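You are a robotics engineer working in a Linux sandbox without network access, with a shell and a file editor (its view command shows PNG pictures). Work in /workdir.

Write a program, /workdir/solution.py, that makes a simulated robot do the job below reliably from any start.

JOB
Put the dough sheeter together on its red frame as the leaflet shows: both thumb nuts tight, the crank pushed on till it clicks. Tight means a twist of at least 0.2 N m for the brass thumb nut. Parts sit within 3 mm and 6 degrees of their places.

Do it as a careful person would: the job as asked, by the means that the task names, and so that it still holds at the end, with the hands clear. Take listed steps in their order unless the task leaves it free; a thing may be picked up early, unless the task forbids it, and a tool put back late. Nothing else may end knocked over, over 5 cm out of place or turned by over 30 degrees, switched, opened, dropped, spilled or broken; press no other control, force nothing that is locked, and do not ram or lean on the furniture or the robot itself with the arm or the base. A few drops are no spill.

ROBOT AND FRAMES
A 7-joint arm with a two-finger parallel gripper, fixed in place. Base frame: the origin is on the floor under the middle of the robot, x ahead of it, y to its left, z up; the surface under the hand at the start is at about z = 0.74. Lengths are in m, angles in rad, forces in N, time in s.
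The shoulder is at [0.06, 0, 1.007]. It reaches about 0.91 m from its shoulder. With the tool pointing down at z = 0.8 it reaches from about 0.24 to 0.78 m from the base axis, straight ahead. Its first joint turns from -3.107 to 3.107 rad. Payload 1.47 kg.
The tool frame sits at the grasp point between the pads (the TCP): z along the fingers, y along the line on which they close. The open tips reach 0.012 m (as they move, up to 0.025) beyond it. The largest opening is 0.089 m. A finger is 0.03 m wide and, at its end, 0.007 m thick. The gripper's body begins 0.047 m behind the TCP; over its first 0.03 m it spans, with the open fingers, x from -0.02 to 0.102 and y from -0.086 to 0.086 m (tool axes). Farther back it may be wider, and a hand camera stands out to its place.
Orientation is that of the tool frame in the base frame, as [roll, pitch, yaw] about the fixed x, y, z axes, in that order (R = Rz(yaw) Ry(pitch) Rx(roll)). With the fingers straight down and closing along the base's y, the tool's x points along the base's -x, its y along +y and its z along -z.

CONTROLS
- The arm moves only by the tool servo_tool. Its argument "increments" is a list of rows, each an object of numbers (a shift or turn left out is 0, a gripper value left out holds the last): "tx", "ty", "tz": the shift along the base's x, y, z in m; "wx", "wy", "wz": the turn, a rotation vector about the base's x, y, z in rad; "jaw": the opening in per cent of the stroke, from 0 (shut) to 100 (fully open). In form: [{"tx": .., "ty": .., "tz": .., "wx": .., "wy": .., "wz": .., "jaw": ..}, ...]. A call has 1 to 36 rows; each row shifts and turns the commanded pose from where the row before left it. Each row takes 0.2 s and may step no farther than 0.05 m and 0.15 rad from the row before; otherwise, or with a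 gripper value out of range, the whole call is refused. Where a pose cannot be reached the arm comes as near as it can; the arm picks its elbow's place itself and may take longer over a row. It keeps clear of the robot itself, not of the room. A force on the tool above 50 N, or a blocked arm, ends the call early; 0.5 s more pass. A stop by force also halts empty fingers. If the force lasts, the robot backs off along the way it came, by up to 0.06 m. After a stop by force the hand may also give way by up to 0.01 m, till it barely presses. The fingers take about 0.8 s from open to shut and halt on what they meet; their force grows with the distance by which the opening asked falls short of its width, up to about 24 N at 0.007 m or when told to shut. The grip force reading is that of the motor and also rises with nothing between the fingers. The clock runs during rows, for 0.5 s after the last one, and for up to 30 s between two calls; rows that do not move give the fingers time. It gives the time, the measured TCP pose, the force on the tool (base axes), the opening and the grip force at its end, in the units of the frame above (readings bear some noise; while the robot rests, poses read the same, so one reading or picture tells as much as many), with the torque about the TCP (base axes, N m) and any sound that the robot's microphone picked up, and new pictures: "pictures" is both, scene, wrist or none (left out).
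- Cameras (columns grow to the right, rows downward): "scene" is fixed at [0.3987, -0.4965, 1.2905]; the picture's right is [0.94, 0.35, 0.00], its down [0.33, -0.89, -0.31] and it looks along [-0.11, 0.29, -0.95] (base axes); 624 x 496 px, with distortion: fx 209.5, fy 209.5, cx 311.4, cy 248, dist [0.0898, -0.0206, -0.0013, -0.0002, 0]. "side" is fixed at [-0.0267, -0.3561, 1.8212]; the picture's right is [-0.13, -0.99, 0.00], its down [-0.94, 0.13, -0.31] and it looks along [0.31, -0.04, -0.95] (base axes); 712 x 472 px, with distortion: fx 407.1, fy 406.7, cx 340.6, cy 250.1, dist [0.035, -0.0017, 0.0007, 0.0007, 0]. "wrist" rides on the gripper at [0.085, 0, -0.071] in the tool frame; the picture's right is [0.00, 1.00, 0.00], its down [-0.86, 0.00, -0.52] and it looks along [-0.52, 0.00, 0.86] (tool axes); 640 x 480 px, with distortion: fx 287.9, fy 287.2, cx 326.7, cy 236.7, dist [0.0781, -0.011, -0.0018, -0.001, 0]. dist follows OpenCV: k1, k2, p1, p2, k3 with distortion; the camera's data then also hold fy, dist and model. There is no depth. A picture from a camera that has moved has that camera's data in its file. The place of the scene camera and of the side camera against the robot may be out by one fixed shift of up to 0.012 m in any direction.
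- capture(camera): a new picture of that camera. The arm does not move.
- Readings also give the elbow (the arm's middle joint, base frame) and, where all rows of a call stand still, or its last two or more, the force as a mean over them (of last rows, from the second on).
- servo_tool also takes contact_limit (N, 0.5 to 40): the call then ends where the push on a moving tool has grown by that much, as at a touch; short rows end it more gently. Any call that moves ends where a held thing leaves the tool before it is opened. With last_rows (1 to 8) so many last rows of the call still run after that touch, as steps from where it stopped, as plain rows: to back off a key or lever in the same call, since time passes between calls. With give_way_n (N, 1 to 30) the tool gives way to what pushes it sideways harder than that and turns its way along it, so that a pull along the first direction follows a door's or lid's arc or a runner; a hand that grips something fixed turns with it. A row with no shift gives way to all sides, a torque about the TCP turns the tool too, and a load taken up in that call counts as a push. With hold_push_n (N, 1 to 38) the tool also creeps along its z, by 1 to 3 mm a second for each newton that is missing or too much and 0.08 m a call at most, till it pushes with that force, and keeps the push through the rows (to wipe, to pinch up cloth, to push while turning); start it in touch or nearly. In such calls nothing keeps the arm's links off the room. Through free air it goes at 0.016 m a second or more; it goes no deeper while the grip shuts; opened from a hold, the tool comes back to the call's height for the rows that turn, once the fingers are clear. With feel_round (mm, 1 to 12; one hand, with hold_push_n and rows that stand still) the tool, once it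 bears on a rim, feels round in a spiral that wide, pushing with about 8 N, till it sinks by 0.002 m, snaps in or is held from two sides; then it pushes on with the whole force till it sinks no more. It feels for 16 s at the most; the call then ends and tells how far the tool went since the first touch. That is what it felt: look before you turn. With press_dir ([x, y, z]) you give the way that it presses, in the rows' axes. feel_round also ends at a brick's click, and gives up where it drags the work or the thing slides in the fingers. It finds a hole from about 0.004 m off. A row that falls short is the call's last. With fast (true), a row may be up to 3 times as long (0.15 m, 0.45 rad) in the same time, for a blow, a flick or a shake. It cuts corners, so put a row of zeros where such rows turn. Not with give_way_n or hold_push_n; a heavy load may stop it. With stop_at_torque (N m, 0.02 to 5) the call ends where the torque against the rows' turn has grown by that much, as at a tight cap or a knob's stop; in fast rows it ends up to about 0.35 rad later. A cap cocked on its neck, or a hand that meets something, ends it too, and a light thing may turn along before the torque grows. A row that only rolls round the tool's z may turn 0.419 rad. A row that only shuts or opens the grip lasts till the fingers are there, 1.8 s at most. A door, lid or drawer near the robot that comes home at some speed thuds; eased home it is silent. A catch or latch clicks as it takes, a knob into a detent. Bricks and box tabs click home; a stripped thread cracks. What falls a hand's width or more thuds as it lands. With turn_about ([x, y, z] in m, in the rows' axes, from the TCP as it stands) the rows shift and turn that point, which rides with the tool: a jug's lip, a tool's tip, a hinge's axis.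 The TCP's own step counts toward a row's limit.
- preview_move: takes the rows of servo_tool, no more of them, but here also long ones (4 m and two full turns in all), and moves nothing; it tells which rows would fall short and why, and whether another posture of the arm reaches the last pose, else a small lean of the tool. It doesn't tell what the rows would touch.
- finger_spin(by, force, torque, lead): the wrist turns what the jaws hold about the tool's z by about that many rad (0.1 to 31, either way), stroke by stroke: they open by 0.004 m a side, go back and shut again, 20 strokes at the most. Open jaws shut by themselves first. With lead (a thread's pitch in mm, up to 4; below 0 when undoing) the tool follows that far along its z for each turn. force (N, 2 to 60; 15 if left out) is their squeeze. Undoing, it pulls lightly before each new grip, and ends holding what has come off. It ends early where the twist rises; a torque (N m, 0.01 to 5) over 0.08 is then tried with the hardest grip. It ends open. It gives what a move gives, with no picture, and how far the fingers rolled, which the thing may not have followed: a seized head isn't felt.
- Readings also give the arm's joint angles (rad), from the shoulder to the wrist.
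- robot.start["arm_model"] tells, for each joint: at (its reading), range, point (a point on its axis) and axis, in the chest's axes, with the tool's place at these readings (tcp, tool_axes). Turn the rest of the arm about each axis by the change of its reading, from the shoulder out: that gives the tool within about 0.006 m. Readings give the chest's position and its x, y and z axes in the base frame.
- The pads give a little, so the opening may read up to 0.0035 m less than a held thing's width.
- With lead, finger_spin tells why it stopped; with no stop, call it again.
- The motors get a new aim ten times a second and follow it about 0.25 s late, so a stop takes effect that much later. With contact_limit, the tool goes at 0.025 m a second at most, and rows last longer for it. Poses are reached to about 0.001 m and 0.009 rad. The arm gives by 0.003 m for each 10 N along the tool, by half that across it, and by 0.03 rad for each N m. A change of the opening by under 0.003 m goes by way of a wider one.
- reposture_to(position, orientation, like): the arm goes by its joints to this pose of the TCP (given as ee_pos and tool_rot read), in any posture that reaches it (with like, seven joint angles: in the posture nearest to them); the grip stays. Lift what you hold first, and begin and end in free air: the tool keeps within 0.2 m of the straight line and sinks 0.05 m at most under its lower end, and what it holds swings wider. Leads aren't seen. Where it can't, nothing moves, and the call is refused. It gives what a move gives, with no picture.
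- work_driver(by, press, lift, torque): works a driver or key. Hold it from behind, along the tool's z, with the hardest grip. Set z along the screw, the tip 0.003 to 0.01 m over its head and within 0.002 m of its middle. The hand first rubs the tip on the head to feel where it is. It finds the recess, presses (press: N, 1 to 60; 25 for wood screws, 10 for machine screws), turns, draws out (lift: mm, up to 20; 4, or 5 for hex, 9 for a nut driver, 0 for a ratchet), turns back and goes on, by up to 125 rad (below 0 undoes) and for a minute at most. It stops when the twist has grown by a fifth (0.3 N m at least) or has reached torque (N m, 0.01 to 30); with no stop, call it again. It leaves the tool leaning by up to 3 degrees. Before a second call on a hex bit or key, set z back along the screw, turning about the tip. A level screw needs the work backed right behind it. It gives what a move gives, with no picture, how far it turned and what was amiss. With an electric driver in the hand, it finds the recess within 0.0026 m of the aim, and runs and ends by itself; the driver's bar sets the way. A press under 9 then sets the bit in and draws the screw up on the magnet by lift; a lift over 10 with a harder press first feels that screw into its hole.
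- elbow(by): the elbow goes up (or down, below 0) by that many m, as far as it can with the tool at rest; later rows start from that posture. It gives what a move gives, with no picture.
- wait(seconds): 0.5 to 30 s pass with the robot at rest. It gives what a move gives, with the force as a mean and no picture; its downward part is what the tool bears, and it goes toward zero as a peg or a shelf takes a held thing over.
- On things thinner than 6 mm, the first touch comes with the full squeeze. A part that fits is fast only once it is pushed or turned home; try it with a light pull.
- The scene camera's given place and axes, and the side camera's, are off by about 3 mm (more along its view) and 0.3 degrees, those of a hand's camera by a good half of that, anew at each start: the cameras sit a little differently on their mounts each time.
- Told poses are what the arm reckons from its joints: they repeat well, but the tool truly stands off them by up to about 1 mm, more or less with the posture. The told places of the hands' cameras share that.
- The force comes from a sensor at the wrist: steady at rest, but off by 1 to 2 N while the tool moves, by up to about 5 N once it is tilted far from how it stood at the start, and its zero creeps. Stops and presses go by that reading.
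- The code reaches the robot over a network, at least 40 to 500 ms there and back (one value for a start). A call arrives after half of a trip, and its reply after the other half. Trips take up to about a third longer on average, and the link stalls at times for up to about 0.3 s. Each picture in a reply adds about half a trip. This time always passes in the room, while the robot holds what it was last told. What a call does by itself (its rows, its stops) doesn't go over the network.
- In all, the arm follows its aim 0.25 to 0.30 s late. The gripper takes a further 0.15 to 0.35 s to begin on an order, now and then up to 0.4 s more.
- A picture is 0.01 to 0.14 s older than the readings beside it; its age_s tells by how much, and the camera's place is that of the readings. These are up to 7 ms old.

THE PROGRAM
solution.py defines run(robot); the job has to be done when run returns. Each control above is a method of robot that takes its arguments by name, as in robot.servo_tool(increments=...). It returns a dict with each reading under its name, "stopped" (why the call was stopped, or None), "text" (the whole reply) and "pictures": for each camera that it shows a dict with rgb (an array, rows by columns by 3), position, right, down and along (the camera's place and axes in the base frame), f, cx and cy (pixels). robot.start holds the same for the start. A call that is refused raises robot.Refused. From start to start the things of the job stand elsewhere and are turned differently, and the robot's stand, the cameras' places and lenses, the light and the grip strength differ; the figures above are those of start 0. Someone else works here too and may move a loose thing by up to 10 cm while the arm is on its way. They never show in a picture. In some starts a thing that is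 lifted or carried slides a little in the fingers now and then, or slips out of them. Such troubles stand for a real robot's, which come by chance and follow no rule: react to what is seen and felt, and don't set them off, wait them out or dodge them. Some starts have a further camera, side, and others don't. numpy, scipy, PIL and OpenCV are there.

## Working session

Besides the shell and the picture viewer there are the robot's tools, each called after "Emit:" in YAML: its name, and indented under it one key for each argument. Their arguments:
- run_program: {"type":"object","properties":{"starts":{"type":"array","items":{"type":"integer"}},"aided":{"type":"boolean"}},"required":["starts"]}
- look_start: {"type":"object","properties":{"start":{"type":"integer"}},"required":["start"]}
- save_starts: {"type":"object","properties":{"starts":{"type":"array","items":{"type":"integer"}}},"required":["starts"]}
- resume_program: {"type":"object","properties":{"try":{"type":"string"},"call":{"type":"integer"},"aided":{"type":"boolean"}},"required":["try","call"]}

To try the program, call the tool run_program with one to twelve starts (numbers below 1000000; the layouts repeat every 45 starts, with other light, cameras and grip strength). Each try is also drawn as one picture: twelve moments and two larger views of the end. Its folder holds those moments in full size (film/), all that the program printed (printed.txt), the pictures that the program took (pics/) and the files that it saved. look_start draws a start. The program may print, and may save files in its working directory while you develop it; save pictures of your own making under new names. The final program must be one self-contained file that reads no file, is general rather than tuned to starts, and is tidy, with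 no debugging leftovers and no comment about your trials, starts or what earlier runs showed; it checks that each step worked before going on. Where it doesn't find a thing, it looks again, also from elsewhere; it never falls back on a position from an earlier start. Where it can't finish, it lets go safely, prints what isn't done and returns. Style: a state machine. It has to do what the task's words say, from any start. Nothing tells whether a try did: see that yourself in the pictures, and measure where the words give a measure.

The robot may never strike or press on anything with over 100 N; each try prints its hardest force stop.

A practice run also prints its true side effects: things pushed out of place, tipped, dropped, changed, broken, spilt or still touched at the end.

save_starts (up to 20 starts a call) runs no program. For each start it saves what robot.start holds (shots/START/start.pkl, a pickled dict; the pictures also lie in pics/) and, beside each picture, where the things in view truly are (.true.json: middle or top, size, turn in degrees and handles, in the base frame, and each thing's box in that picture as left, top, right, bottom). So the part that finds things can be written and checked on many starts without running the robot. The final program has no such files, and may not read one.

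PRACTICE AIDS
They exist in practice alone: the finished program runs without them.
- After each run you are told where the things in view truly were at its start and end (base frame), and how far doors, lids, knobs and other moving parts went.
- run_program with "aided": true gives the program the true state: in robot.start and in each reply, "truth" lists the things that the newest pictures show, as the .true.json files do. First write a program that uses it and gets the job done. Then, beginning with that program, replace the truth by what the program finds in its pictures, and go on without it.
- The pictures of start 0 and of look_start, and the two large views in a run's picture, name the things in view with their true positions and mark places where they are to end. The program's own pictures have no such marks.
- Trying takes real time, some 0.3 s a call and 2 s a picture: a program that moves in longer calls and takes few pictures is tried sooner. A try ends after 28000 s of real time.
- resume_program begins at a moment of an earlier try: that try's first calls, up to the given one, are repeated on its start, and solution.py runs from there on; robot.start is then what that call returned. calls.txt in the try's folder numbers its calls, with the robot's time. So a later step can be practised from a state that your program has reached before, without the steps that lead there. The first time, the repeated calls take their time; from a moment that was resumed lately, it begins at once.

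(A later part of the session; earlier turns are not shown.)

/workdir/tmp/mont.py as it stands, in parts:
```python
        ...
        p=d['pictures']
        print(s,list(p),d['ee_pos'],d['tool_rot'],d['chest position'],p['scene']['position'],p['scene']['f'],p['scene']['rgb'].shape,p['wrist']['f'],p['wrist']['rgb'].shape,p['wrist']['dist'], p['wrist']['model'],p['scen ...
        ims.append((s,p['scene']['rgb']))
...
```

View /workdir/tmp/m1.png

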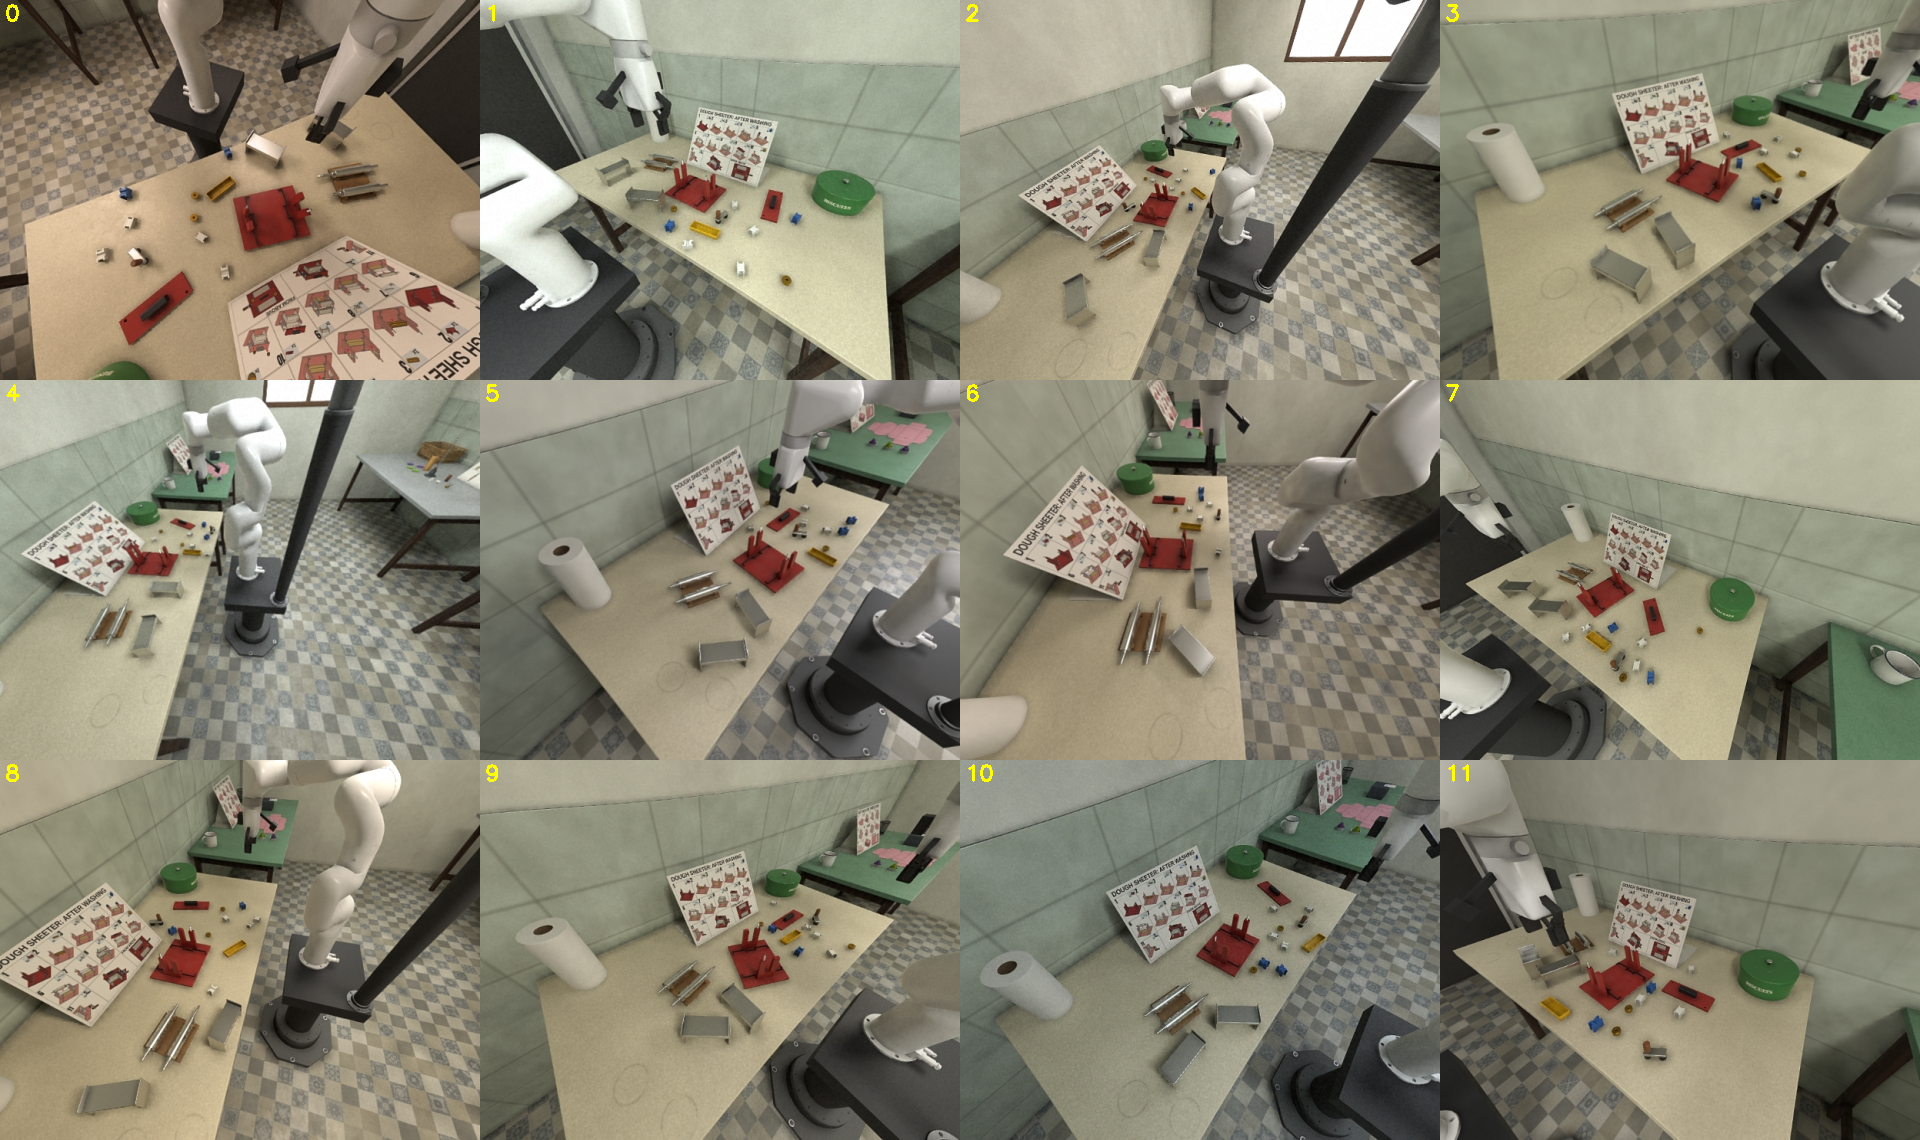

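```bash
cd /workdir; cat > geo.py <<'E'
import numpy as np, cv2, json, pickle
from scipy.spatial.transform import Rotation as Rot
def unit(v):
    v=np.asarray(v,float); return v/np.linalg.norm(v)
class Cam:
    def __init__(s,p):
        s.c=np.array(p['position'],float)
        R=np.array([p['right'],p['down'],p['along']],float)
        u,_,vt=np.linalg.svd(R); s.R=u@vt
        s.K=np.array([[p['f'],0,p['cx']],[0,p.get('fy',p['f']),p['cy']],[0,0,1]])
        s.d=np.array(p.get('dist',[0]*5),float)
        s.rgb=p.get('rgb')
    def proj(s,P):
        P=np.atleast_2d(np.asarray(P,float)); q=(P-s.c)@s.R.T
        x=q[:,0]/q[:,2]; y=q[:,1]/q[:,2]; r=x*x+y*y; k1,k2,p1,p2,k3=s.d
        g=1+r*(k1+r*(k2+r*k3))
        return np.c_[(x*g+2*p1*x*y+p2*(r+2*x*x))*s.K[0,0]+s.K[0,2],(y*g+p1*(r+2*y*y)+2*p2*x*y)*s.K[1,1]+s.K[1,2]]
    def ray(s,uv):
        uv=np.asarray(uv,float).reshape(-1,1,2)
        n=cv2.undistortPointsIter(uv,s.K,s.d,None,None,(3,30,1e-9)).reshape(-1,2)
        d=np.c_[n,np.ones(len(n))]@s.R
        return d/np.linalg.norm(d,axis=1,keepdims=True)
    def onz(s,uv,z):
        d=s.ray(uv); return s.c+d*((z-s.c[2])/d[:,2:3])
def load(path):
    p=json.load(open(path+'.json')); p['rgb']=cv2.imread(path+'.png')[...,::-1].copy(); return Cam(p)
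def tri(cams,uvs):
    A=np.zeros((3,3));b=np.zeros(3)
    for c,uv in zip(cams,uvs):
        d=c.ray(uv)[0]; M=np.eye(3)-np.outer(d,d); A+=M; b+=M@c.c
    return np.linalg.solve(A,b)
E
python3 -c "
from geo import *
a=load('runs/002_start1/pics/000_scene');b=load('runs/002_start1/pics/000_side')
print(tri([a,b],[(285,141),(363,51)]),tri([a,b],[(388,157),(503,137)]),tri([a,b],[(366,232),(447,230)]))
print(b.onz([(330,145)],0.745))
a=load('start0/pics/000_scene');b=load('start0/pics/000_side')
print(a.onz([(298,391),(443,316)],0.745), b.onz([(432,198),(310,130)],0.745))
print(b.onz([(337,34),(479,113)],1.0))
"
python3 - <<'E'
import json,glob,numpy as np
for s in range(20):
    try: d=json.load(open(f'/workdir/shots/{s}/pics/000_side.true.json'))
    except Exception as e: continue
    t={}
    for c in ['scene','side','wrist']:
        for x in json.load(open(f'/workdir/shots/{s}/pics/000_{c}.true.json'))['things']: t[(x['name'],tuple(x['centre']))]=x
    print(s,len(t))
    print('   ',' | '.join(f"{x['name'].split()[-1][:5]} {x['centre'][0]:.2f} {x['centre'][1]:.2f} y{x['yaw']:.0f} t{x['tilt']}" for x in t.values()))
E
```

```text
[0.86617794 0.1376774  1.00355955] [ 0.87829374 -0.27472301  1.01262641] [ 0.6811819  -0.30129522  0.84388415]
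[[0.72127135 0.13084788 0.745     ]]
[[ 0.42375277 -0.64702496  0.745     ]
 [ 0.69208818 -0.38011006  0.745     ]] [[ 0.44651491 -0.68626009  0.745     ]
 [ 0.72167114 -0.36088563  0.745     ]]
[[ 0.81662619 -0.45902637  1.        ]
 [ 0.53656028 -0.76149032  1.        ]]
0 16
    frame 0.47 -0.38 y-147 t0 | tray 0.28 -0.34 y60 t0 | rolle 0.67 -0.13 y-59 t90 | rolle 0.72 -0.19 y-59 t90 | block 0.39 -0.58 y32 t0 | block 0.28 -0.52 y-100 t180 | block 0.25 -0.20 y46 t0 | table 0.37 -0.16 y170 t0 | block 0.03 -0.66 y41 t0 | block 0.05 -0.55 y-166 t180 | block -0.02 -0.47 y35 t0 | table 0.57 0.01 y-25 t0 | bridg 0.24 -0.72 y-122 t0 | nut 0.23 -0.47 y-41 t0 | nut 0.20 -0.40 y-47 t0 | crank 0.13 -0.63 y-21 t0
1 16
    frame 0.56 -0.05 y-90 t0 | tray 0.40 -0.21 y97 t0 | rolle 0.61 0.25 y13 t90 | rolle 0.68 0.28 y13 t90 | block 0.57 -0.24 y117 t0 | block 0.49 -0.37 y-110 t180 | block 0.34 -0.10 y105 t0 | table 0.38 0.06 y115 t0 | block 0.32 -0.20 y36 t0 | block 0.34 -0.39 y-60 t180 | block 0.63 -0.48 y-101 t0 | table 0.44 0.34 y177 t0 | bridg 0.67 -0.38 y11 t0 | nut 0.38 -0.52 y165 t0 | nut 0.42 -0.04 y-50 t0 | crank 0.48 -0.23 y170 t0
2 16
    frame 0.49 -0.02 y-84 t0 | tray 0.31 -0.21 y150 t0 | rolle 0.52 0.23 y-31 t90 | rolle 0.59 0.20 y-31 t90 | block 0.64 -0.23 y-102 t0 | block 0.48 -0.29 y-93 t180 | block 0.31 -0.09 y-166 t0 | table 0.35 0.20 y-75 t0 | block 0.48 -0.20 y-66 t0 | block 0.48 -0.41 y-101 t180 | block 0.29 -0.46 y-32 t0 | table 0.51 0.45 y-37 t0 | bridg 0.66 -0.34 y170 t0 | nut 0.70 -0.23 y-1 t0 | nut 0.40 -0.18 y-21 t0 | crank 0.63 0.02 y67 t0
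3 16
    frame 0.59 0.01 y21 t0 | tray 0.46 -0.21 y-13 t0 | rolle 0.56 0.31 y8 t90 | rolle 0.63 0.33 y8 t90 | block 0.61 -0.46 y5 t0 | block 0.57 -0.32 y-86 t180 | block 0.56 -0.16 y-136 t0 | table 0.39 0.28 y-7 t0 | block 0.77 -0.29 y-108 t0 | block 0.48 -0.40 y-94 t180 | block 0.37 -0.03 y55 t0 | table 0.38 0.44 y-154 t0 | bridg 0.65 -0.27 y-93 t0 | nut 0.49 -0.44 y-87 t0 | nut 0.38 -0.30 y108 t0 | crank 0.36 -0.10 y-167 t0
6 16
    frame 0.57 0.04 y-180 t0 | tray 0.49 -0.13 y174 t0 | rolle 0.56 0.37 y1 t90 | rolle 0.63 0.38 y1 t90 | block 0.51 -0.27 y89 t0 | block 0.44 -0.20 y-91 t180 | block 0.45 -0.38 y25 t0 | table 0.41 0.23 y-82 t0 | block 0.35 0.03 y168 t0 | block 0.40 -0.32 y-80 t180 | block 0.45 -0.45 y-99 t0 | table 0.43 0.43 y142 t0 | bridg 0.64 -0.35 y-1 t0 | nut 0.58 -0.26 y-68 t0 | nut 0.83 -0.22 y134 t0 | crank 0.34 -0.23 y83 t0
7 16
    frame 0.54 -0.02 y-12 t0 | tray 0.34 -0.19 y89 t0 | rolle 0.52 0.22 y4 t90 | rolle 0.59 0.24 y4 t90 | block 0.29 -0.07 y146 t0 | block 0.43 -0.35 y-112 t180 | block 0.34 -0.46 y-57 t0 | table 0.34 0.08 y-67 t0 | block 0.36 -0.10 y-110 t0 | block 0.35 -0.39 y-59 t180 | block 0.41 -0.20 y70 t0 | table 0.34 0.31 y-62 t0 | bridg 0.55 -0.31 y49 t0 | nut 0.59 -0.53 y137 t0 | nut 0.30 -0.37 y-164 t0 | crank 0.33 -0.32 y-165 t0
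8 16
    frame 0.60 0.16 y90 t0 | tray 0.40 0.04 y54 t0 | rolle 0.46 0.45 y-7 t90 | rolle 0.53 0.45 y-7 t90 | block 0.43 0.27 y163 t0 | block 0.50 -0.15 y-127 t180 | block 0.71 0.01 y-24 t0 | table 0.34 0.39 y-99 t0 | block 0.37 -0.13 y-24 t0 | block 0.34 -0.18 y-96 t180 | block 0.44 -0.26 y-135 t0 | table 0.55 0.63 y19 t0 | bridg 0.71 -0.21 y16 t0 | nut 0.54 -0.01 y79 t0 | nut 0.54 -0.22 y-158 t0 | crank 0.82 -0.03 y-159 t0
9 16
    frame 0.49 0.08 y155 t0 | tray 0.48 -0.15 y88 t0 | rolle 0.55 0.34 y10 t90 | rolle 0.62 0.36 y10 t90 | block 0.47 -0.27 y110 t0 | block 0.41 -0.25 y-83 t180 | block 0.57 -0.13 y-90 t0 | table 0.38 0.28 y0 t0 | block 0.71 -0.32 y-78 t0 | block 0.32 -0.19 y-122 t180 | block 0.40 -0.09 y-178 t0 | table 0.39 0.40 y-132 t0 | bridg 0.57 -0.26 y-90 t0 | nut 0.28 -0.29 y148 t0 | nut 0.63 -0.12 y-7 t0 | crank 0.48 -0.35 y-51 t0
10 16
    frame 0.67 -0.02 y95 t0 | tray 0.42 -0.26 y79 t0 | rolle 0.62 0.31 y-11 t90 | rolle 0.70 0.31 y-11 t90 | block 0.52 -0.44 y-107 t0 | block 0.56 -0.19 y-79 t180 | block 0.46 -0.05 y-116 t0 | table 0.48 0.22 y-141 t0 | block 0.50 -0.17 y13 t0 | block 0.65 -0.34 y-107 t180 | block 0.52 -0.03 y87 t0 | table 0.53 0.41 y-91 t0 | bridg 0.71 -0.46 y157 t0 | nut 0.56 -0.25 y55 t0 | nut 0.54 0.02 y6 t0 | crank 0.50 -0.34 y89 t0
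11 16
    frame 0.59 0.03 y176 t0 | tray 0.39 0.10 y89 t0 | rolle 0.62 0.39 y-16 t90 | rolle 0.69 0.39 y-16 t90 | block 0.70 0.19 y23 t0 | block 0.56 -0.11 y-78 t180 | block 0.62 -0.11 y96 t0 | table 0.49 0.23 y-18 t0 | block 0.80 -0.17 y-59 t0 | block 0.59 -0.25 y-91 t180 | block 0.41 -0.07 y-92 t0 | table 0.46 0.37 y-108 t0 | bridg 0.67 -0.23 y-87 t0 | nut 0.43 -0.13 y91 t0 | nut 0.51 -0.10 y-39 t0 | crank 0.44 -0.27 y120 t0
12 16
    frame 0.60 -0.08 y-79 t0 | tray 0.39 -0.20 y-143 t0 | rolle 0.56 0.29 y-21 t90 | rolle 0.64 0.28 y-21 t90 | block 0.41 -0.06 y128 t0 | block 0.44 -0.33 y-119 t180 | block 0.65 -0.28 y95 t0 | table 0.41 0.12 y178 t0 | block 0.34 -0.35 y127 t0 | block 0.39 -0.43 y-101 t180 | block 0.53 -0.29 y-128 t0 | table 0.43 0.34 y-100 t0 | bridg 0.62 -0.41 y20 t0 | nut 0.60 -0.52 y151 t0 | nut 0.69 -0.24 y-90 t0 | crank 0.44 0.02 y-143 t0
13 16
    frame 0.64 0.14 y-90 t0 | tray 0.44 0.00 y123 t0 | rolle 0.66 0.44 y-27 t90 | rolle 0.73 0.42 y-27 t90 | block 0.64 -0.02 y-21 t0 | block 0.52 -0.19 y-130 t180 | block 0.49 -0.40 y41 t0 | table 0.46 0.12 y21 t0 | block 0.39 -0.37 y-46 t0 | block 0.46 -0.18 y-64 t180 | block 0.57 -0.28 y-175 t0 | table 0.39 0.27 y-88 t0 | bridg 0.70 -0.19 y98 t0 | nut 0.42 -0.12 y-88 t0 | nut 0.57 -0.15 y29 t0 | crank 0.54 -0.09 y-159 t0
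14 16
    frame 0.58 -0.08 y-106 t0 | tray 0.38 -0.09 y-94 t0 | rolle 0.63 0.23 y1 t90 | rolle 0.70 0.24 y1 t90 | block 0.35 -0.52 y-87 t0 | block 0.33 -0.28 y-54 t180 | block 0.43 -0.50 y-1 t0 | table 0.40 0.07 y-84 t0 | block 0.47 -0.34 y-128 t0 | block 0.48 -0.40 y-91 t180 | block 0.33 -0.19 y-11 t0 | table 0.49 0.34 y-81 t0 | bridg 0.60 -0.39 y-93 t0 | nut 0.80 -0.34 y-8 t0 | nut 0.49 -0.47 y-100 t0 | crank 0.45 -0.28 y88 t0
15 16
    frame 0.55 0.02 y-109 t0 | tray 0.41 -0.48 y64 t0 | rolle 0.53 0.28 y2 t90 | rolle 0.60 0.29 y2 t90 | block 0.39 -0.02 y-39 t0 | block 0.39 -0.30 y-65 t180 | block 0.28 -0.19 y30 t0 | table 0.33 0.10 y-17 t0 | block 0.29 -0.49 y127 t0 | block 0.32 -0.26 y-68 t180 | block 0.37 -0.21 y48 t0 | table 0.39 0.28 y72 t0 | bridg 0.57 -0.30 y-92 t0 | nut 0.48 -0.39 y-93 t0 | nut 0.65 -0.18 y-146 t0 | crank 0.70 -0.28 y151 t0
16 16
    frame 0.54 -0.05 y-89 t0 | tray 0.38 -0.30 y97 t0 | rolle 0.56 0.19 y15 t90 | rolle 0.63 0.22 y15 t90 | block 0.40 -0.10 y27 t0 | block 0.54 -0.38 y-78 t180 | block 0.35 -0.41 y-147 t0 | table 0.40 0.16 y-31 t0 | block 0.46 -0.30 y28 t0 | block 0.43 -0.40 y-95 t180 | block 0.53 -0.23 y-41 t0 | table 0.38 0.30 y78 t0 | bridg 0.58 -0.51 y-52 t0 | nut 0.35 -0.03 y81 t0 | nut 0.45 -0.20 y-52 t0 | crank 0.37 0.05 y-62 t0
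17 16
    frame 0.43 -0.34 y-54 t0 | tray -0.02 -0.52 y-8 t0 | rolle 0.68 -0.08 y-64 t90 | rolle 0.72 -0.14 y-64 t90 | block 0.40 -0.51 y38 t0 | block 0.13 -0.35 y-139 t180 | block 0.26 -0.29 y130 t0 | table 0.50 0.01 y83 t0 | block 0.08 -0.57 y-57 t0 | block 0.10 -0.41 y-147 t180 | block 0.15 -0.27 y-29 t0 | table 0.66 0.13 y177 t0 | bridg 0.22 -0.49 y-113 t0 | nut 0.30 -0.55 y29 t0 | nut 0.18 -0.31 y-107 t0 | crank 0.36 -0.18 y-112 t0
18 16
    frame 0.56 -0.00 y-5 t0 | tray 0.40 -0.10 y88 t0 | rolle 0.61 0.29 y16 t90 | rolle 0.68 0.32 y16 t90 | block 0.59 0.13 y105 t0 | block 0.44 -0.22 y-101 t180 | block 0.33 0.00 y-152 t0 | table 0.43 0.18 y26 t0 | block 0.39 0.05 y-3 t0 | block 0.56 -0.42 y-66 t180 | block 0.33 -0.37 y166 t0 | table 0.44 0.41 y163 t0 | bridg 0.60 -0.21 y-94 t0 | nut 0.38 -0.26 y-20 t0 | nut 0.43 -0.43 y-38 t0 | crank 0.72 -0.28 y60 t0
19 16
    frame 0.59 0.03 y-92 t0 | tray 0.39 -0.22 y85 t0 | rolle 0.56 0.30 y28 t90 | rolle 0.62 0.34 y28 t90 | block 0.62 -0.18 y-11 t0 | block 0.54 -0.25 y-61 t180 | block 0.45 -0.42 y96 t0 | table 0.39 0.10 y-47 t0 | block 0.56 -0.50 y10 t0 | block 0.34 -0.32 y-67 t180 | block 0.43 -0.03 y113 t0 | table 0.43 0.46 y106 t0 | bridg 0.69 -0.33 y-72 t0 | nut 0.48 -0.23 y31 t0 | nut 0.61 -0.13 y68 t0 | crank 0.44 -0.48 y-131 t0
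```

```bash
cd /workdir; cat > dev.py <<'E'
import numpy as np
from geo import *
R0=np.array([[-1.,0,0],[0,1,0],[0,0,-1]])
CAMP=np.array([0.085,0,-0.071])
a=np.arctan2(0.5165,0.8563)
CAMR=np.array([[0,1,0],[-np.cos(a),0,-np.sin(a)],[-np.sin(a),0,np.cos(a)]]).T # columns right,down,along in tool
def Rz(t): return Rot.from_rotvec([0,0,t]).as_matrix()
def Ry(t): return Rot.from_rotvec([0,t,0]).as_matrix()
def Rx(t): return Rot.from_rotvec([t,0,0]).as_matrix()
class Arm:
    def __init__(s,robot):
        s.r=robot; s.last=robot.start
    @property
    def p(s): return np.array(s.last['ee_pos'])
    @property
    def R(s): return Rot.from_euler('xyz',s.last['tool_rot']).as_matrix()
    def rows(s,p,R,step=0.045,ang=0.14,jaw=None):
        dp=np.array(p)-s.p; w=Rot.from_matrix(R@s.R.T).as_rotvec()
        n=max(1,int(np.ceil(max(np.linalg.norm(dp)/step,np.linalg.norm(w)/ang))))
        row=dict(zip(['tx','ty','tz','wx','wy','wz'],map(float,np.r_[dp,w]/n)))
        if jaw is not None: row['jaw']=jaw
        return [dict(row) for _ in range(n)]
    def go(s,p,R=None,pictures='none',step=0.045,jaw=None,still=0,**k):
        if R is None: R=s.R
        rows=s.rows(p,R,step=step,jaw=jaw)+[{'tx':0}]*still
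        while rows:
            s.last=s.r.servo_tool(increments=rows[:36],pictures=pictures if len(rows)<=36 else 'none',**k); rows=rows[36:]
            if s.last['stopped']: break
        print('go',np.round(p,4),'err',np.round(s.p-p,4),np.round(Rot.from_matrix(R@s.R.T).magnitude(),4),s.last['stopped'],s.last['joint angles'],s.last['t'])
        return s.last
    def rep(s,p,R,like=None):
        k={} if like is None else dict(like=list(map(float,like)))
        s.last=s.r.reposture_to(position=list(map(float,p)),orientation=list(map(float,Rot.from_matrix(R).as_euler('xyz'))),**k)
        print('rep',np.round(p,4),'err',np.round(s.p-p,4),s.last['stopped'],s.last['joint angles'],s.last['t'])
def campose(target,dist,az,tilt):
    """camera looks at target, horizontally toward az, tilt from the vertical"""
    R=Rz(az)@Ry(-(tilt-a))@R0
    al=R@CAMR[:,2]
    c=np.array(target)-al*dist
    return c-R@CAMP,R
E
cat > solution.py <<'E'
import sys; sys.path.insert(0,'/workdir')
from dev import *
def run(robot):
    A=Arm(robot)
    def L(y,v): return np.array([0.723+0.148*v,y,0.745+0.26*v])
    r=A.go(*campose(L(-0.07,0.6),0.30,0,np.radians(50)),pictures='wrist',still=2)
    print(r['text']); print(r.keys())
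    for v,t,d in [(0.85,60,0.15),(0.6,50,0.15),(0.33,35,0.16)]:
        for y in ([0.07,-0.02,-0.12,-0.21] if v!=0.6 else [-0.21,-0.12,-0.02,0.07]):
            A.go(*campose(L(y,v),d,0,np.radians(t)),pictures='wrist',still=2,contact_limit=5)
E
python3 -c "
from dev import *
def L(y,v): return np.array([0.723+0.148*v,y,0.745+0.26*v])
for v,t,d in [(0.85,60,0.15),(0.6,50,0.15),(0.33,35,0.16)]:
    p,R=campose(L(0,v),d,0,np.radians(t)); print(p,R[:,2],p+R@CAMP, (p+0.02*R[:,2]-L(0,0))@[-0.87,0,0.495])
"
```

```text
[0.82762468 0.         1.01992597] [ 0.48332225  0.         -0.87544252] [0.71889619 0.         1.041     ] 0.027988193913690607
[0.80031053 0.         0.95778377] [ 0.3239605   0.         -0.94607061] [0.69689333 0.         0.99741814] 0.023064793164054635
[0.76970298 0.         0.89681412] [ 0.06806072  0.         -0.99768118] [0.68006777 0.         0.96186433] 0.023455097194334803
```

```bash
cd /workdir; sed -i 's/(0.85,60,0.15),(0.6,50,0.15),(0.33,35,0.16)/(0.8,55,0.16),(0.55,50,0.16),(0.3,40,0.17)/; s/v!=0.6/v!=0.55/' solution.py; cat solution.py
```

```text
import sys; sys.path.insert(0,'/workdir')
from dev import *
def run(robot):
    A=Arm(robot)
    def L(y,v): return np.array([0.723+0.148*v,y,0.745+0.26*v])
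    r=A.go(*campose(L(-0.07,0.6),0.30,0,np.radians(50)),pictures='wrist',still=2)
    print(r['text']); print(r.keys())
    for v,t,d in [(0.8,55,0.16),(0.55,50,0.16),(0.3,40,0.17)]:
        for y in ([0.07,-0.02,-0.12,-0.21] if v!=0.55 else [-0.21,-0.12,-0.02,0.07]):
            A.go(*campose(L(y,v),d,0,np.radians(t)),pictures='wrist',still=2,contact_limit=5)
```

Emit:
run_program:
  starts: [1]
  aided: true

```text
start 1: the program ran to its end; ended at 61 s after 13 calls; force stops 0; side effects: none; picture: runs/003_start1/film.png
truly, at the start (base frame, m): sheeter frame middle [0.558, -0.05, 0.81], turned -90.0 degrees; crumb tray middle [0.399, -0.214, 0.749], turned 97.0 degrees; long drive roller middle [0.615, 0.248, 0.763], turned 13.0 degrees; short roller middle [0.682, 0.275, 0.763], turned 13.0 degrees; white bearing block middle [0.569, -0.245, 0.75], turned 117.0 degrees; white bearing block middle [0.489, -0.366, 0.75], turned -110.0 degrees; blue gap block middle [0.341, -0.098, 0.756], turned 105.0 degrees; feed table middle [0.382, 0.061, 0.781], turned 115.0 degrees; white bearing block middle [0.318, -0.202, 0.75], turned 36.0 degrees; white bearing block middle [0.337, -0.392, 0.75], turned -60.0 degrees; blue gap block middle [0.628, -0.48, 0.756], turned -101.0 degrees; feed table middle [0.441, 0.341, 0.781], turned 177.0 degrees; top bridge middle [0.666, -0.376, 0.755], turned 11.0 degrees; brass thumb nut middle [0.378, -0.517, 0.748], turned 165.0 degrees; brass thumb nut middle [0.418, -0.045, 0.748], turned -50.0 degrees; crank middle [0.482, -0.235, 0.771], turned 170.0 degrees
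truly, at the end (base frame, m): sheeter frame middle [0.558, -0.05, 0.81], turned -90.0 degrees; crumb tray middle [0.399, -0.214, 0.749], turned 97.0 degrees; long drive roller middle [0.615, 0.248, 0.763], turned 13.0 degrees; short roller middle [0.682, 0.275, 0.763], turned 13.0 degrees; white bearing block middle [0.569, -0.245, 0.75], turned 117.0 degrees; white bearing block middle [0.489, -0.366, 0.75], turned -110.0 degrees; blue gap block middle [0.341, -0.098, 0.756], turned 105.0 degrees; feed table middle [0.382, 0.061, 0.781], turned 115.0 degrees; white bearing block middle [0.318, -0.202, 0.75], turned 36.0 degrees; white bearing block middle [0.337, -0.392, 0.75], turned -60.0 degrees; blue gap block middle [0.628, -0.48, 0.756], turned -101.0 degrees; feed table middle [0.441, 0.341, 0.781], turned 177.0 degrees; top bridge middle [0.666, -0.376, 0.755], turned 11.0 degrees; brass thumb nut middle [0.378, -0.517, 0.748], turned 165.0 degrees; brass thumb nut middle [0.418, -0.045, 0.748], turned -50.0 degrees; crank middle [0.482, -0.235, 0.771], turned 170.0 degrees
go [ 0.6854 -0.07    1.0542] err [-0.0003  0.0001 -0.0001] 0.0052 None [-2.304, -0.639, 1.796, 1.517, 0.798, 1.201, 2.583] 2.4
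t: 2.4
ee_pos: [0.6851, -0.0699, 1.0541]
tool_rot: [3.138, 0.326, 3.14]
wrist_force: [-0.2, 0.1, 0.0]
mean force: [0.7, 0.17, -0.13]
ft_torque: [-0.01, -0.03, 0.0]
gripper_width: 0.0887
finger_force: 0.0
joint angles: [-2.304, -0.639, 1.796, 1.517, 0.798, 1.201, 2.583]
elbow: [0.2211, 0.1021, 1.2349]
joints allow a turn about the tool's z of: [0.524, -5.934]
chest position: [-0.0, -0.0, 1.0069]
chest axes: [[1.0, 0.0, 0.0], [0.0, 1.0, 0.0], [0.0, 0.0, 1.0]]
dict_keys(['stopped', 'text', 't', 'ee_pos', 'tool_rot', 'wrist_force', 'mean force', 'ft_torque', 'gripper_width', 'finger_force', 'joint angles', 'elbow', "joints allow a turn about the tool's z of", 'chest position', 'chest axes', 'truth', 'pictures'])
go [0.8168 0.07   1.0143] err [-0.0005  0.0005 -0.0011] 0.0067 None [-2.553, -1.011, 2.0, 0.918, 0.974, 1.201, 2.906] 11.3
go [ 0.8168 -0.02    1.0143] err [ 0.0005 -0.0001  0.0009] 0.0038 None [-2.702, -0.979, 2.058, 0.923, 0.974, 1.206, 2.773] 16.1
go [ 0.8168 -0.12    1.0143] err [-0.0007 -0.0005 -0.    ] 0.0052 None [-2.923, -1.019, 2.08, 0.798, 1.026, 1.271, 2.662] 21.1
go [ 0.8168 -0.21    1.0143] err [-0.0011  0.0316 -0.001 ] 0.0072 None [-3.054, -1.227, 1.585, 0.623, 1.569, 1.478, 2.597] 24.4
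go [ 0.7853 -0.21    0.9512] err [ 0.     -0.0001  0.0003] 0.0057 None [-2.971, -1.278, 1.6, 0.857, 1.545, 1.487, 2.447] 28.4
go [ 0.7853 -0.12    0.9512] err [0.0004 0.     0.0007] 0.005 None [-2.716, -1.29, 1.531, 1.052, 1.539, 1.484, 2.498] 33.2
go [ 0.7853 -0.02    0.9512] err [-0.0004  0.     -0.0004] 0.0083 None [-2.499, -1.299, 1.508, 1.15, 1.504, 1.449, 2.609] 38.3
go [0.7853 0.07   0.9512] err [-0.0004 -0.0001 -0.0003] 0.0046 None [-2.379, -1.304, 1.508, 1.131, 1.484, 1.433, 2.751] 43.0
go [0.7531 0.07   0.8962] err [0.0003 0.     0.0007] 0.0038 None [-2.391, -1.353, 1.531, 1.124, 1.449, 1.559, 2.756] 46.5
go [ 0.7531 -0.02    0.8962] err [-0.0003  0.0001 -0.0001] 0.0038 None [-2.51, -1.335, 1.553, 1.152, 1.44, 1.552, 2.611] 51.2
go [ 0.7531 -0.12    0.8962] err [ 0.0002 -0.0001 -0.0002] 0.0088 None [-2.698, -1.342, 1.555, 1.091, 1.473, 1.559, 2.485] 56.3
go [ 0.7531 -0.21    0.8962] err [ 0.      0.     -0.0001] 0.0057 None [-2.972, -1.339, 1.6, 0.857, 1.473, 1.583, 2.45] 61.0
```

```bash
cd /workdir; ls runs/003_start1 runs/003_start1/pics; cat runs/003_start1/calls.txt | head; python3 -c "
import cv2,glob
fs=sorted(glob.glob('runs/003_start1/pics/*wrist.png'))
im=cv2.imread(fs[1]); cv2.imwrite('tmp/a.png',cv2.resize(im[::-1,::-1],None,fx=2.5,fy=2.5,interpolation=cv2.INTER_CUBIC))"
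```

```text
runs/003_start1:
calls.txt
film
film.png
pics
printed.txt
solution.py

runs/003_start1/pics:
000_scene.json
000_scene.png
000_side.json
000_side.png
000_wrist.json
000_wrist.png
001_wrist.json
001_wrist.png
002_wrist.json
002_wrist.png
004_wrist.json
004_wrist.png
005_wrist.json
005_wrist.png
007_wrist.json
007_wrist.png
008_wrist.json
008_wrist.png
010_wrist.json
010_wrist.png
011_wrist.json
011_wrist.png
013_wrist.json
013_wrist.png
014_wrist.json
014_wrist.png
016_wrist.json
016_wrist.png
017_wrist.json
017_wrist.png
019_wrist.json
019_wrist.png
1 2.4 s servo_tool
2 11.3 s servo_tool
3 16.1 s servo_tool
4 21.1 s servo_tool
5 24.4 s servo_tool
6 28.4 s servo_tool
7 33.2 s servo_tool
8 38.3 s servo_tool
9 43.0 s servo_tool
10 46.5 s servo_tool
```

View /workdir/tmp/a.png

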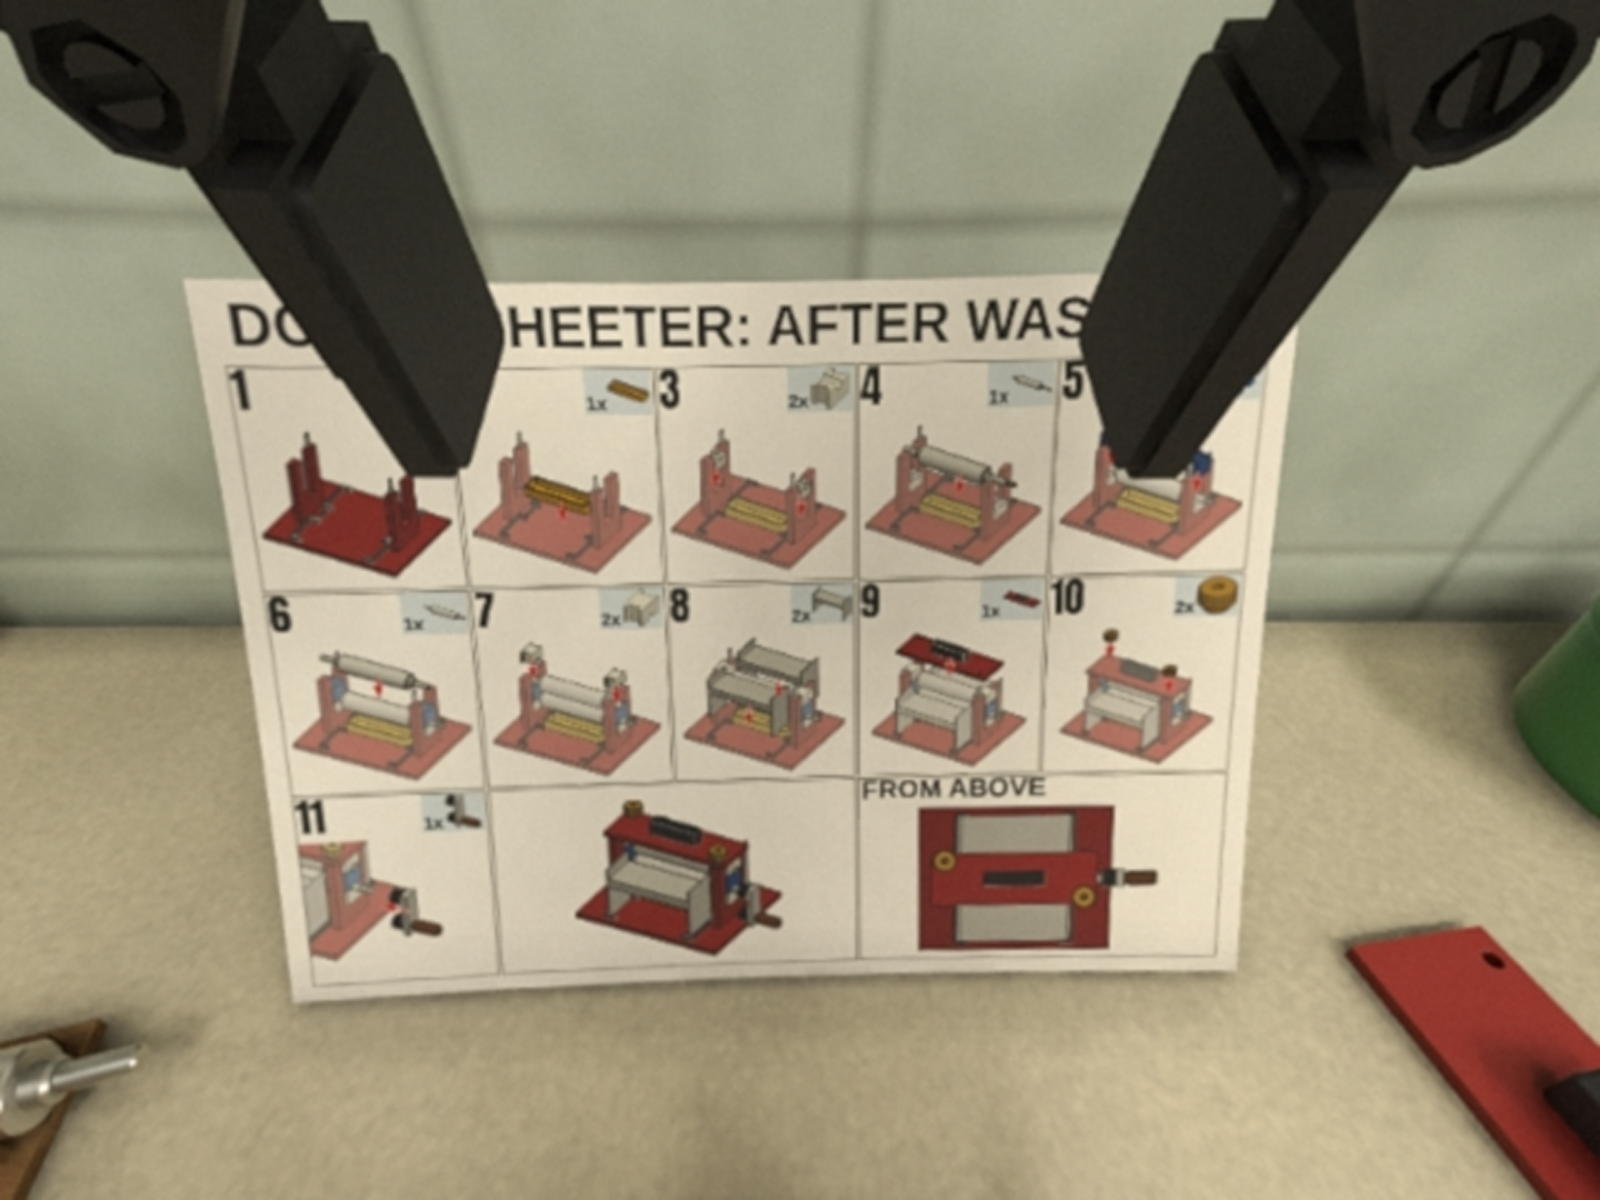

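```bash
cd /workdir; python3 -c "
import cv2,glob,numpy as np
from geo import *
fs=sorted(glob.glob('runs/003_start1/pics/*wrist.png'))[2:]
def rect(f):
    c=load(f[:-4]); 
    y,v=np.meshgrid(np.linspace(0.16,-0.30,2760),np.linspace(1.05,-0.05,1980))
    P=np.stack([0.723+0.148*v,y,0.745+0.26*v],-1).reshape(-1,3)
    uv=c.proj(P).astype(np.float32).reshape(1980,2760,2)
    return cv2.remap(c.rgb,uv[...,0],uv[...,1],cv2.INTER_CUBIC)[...,::-1]
cv2.imwrite('tmp/a.png',rect(fs[1])[300:1400,100:1900])
cv2.imwrite('tmp/b.png',rect(fs[2])[300:1400,1000:2700])
cv2.imwrite('tmp/c.png',rect(fs[9])[900:1900,100:1900])
cv2.imwrite('tmp/d.png',rect(fs[10])[900:1900,1000:2700])
"
```

```text
(no output)
```

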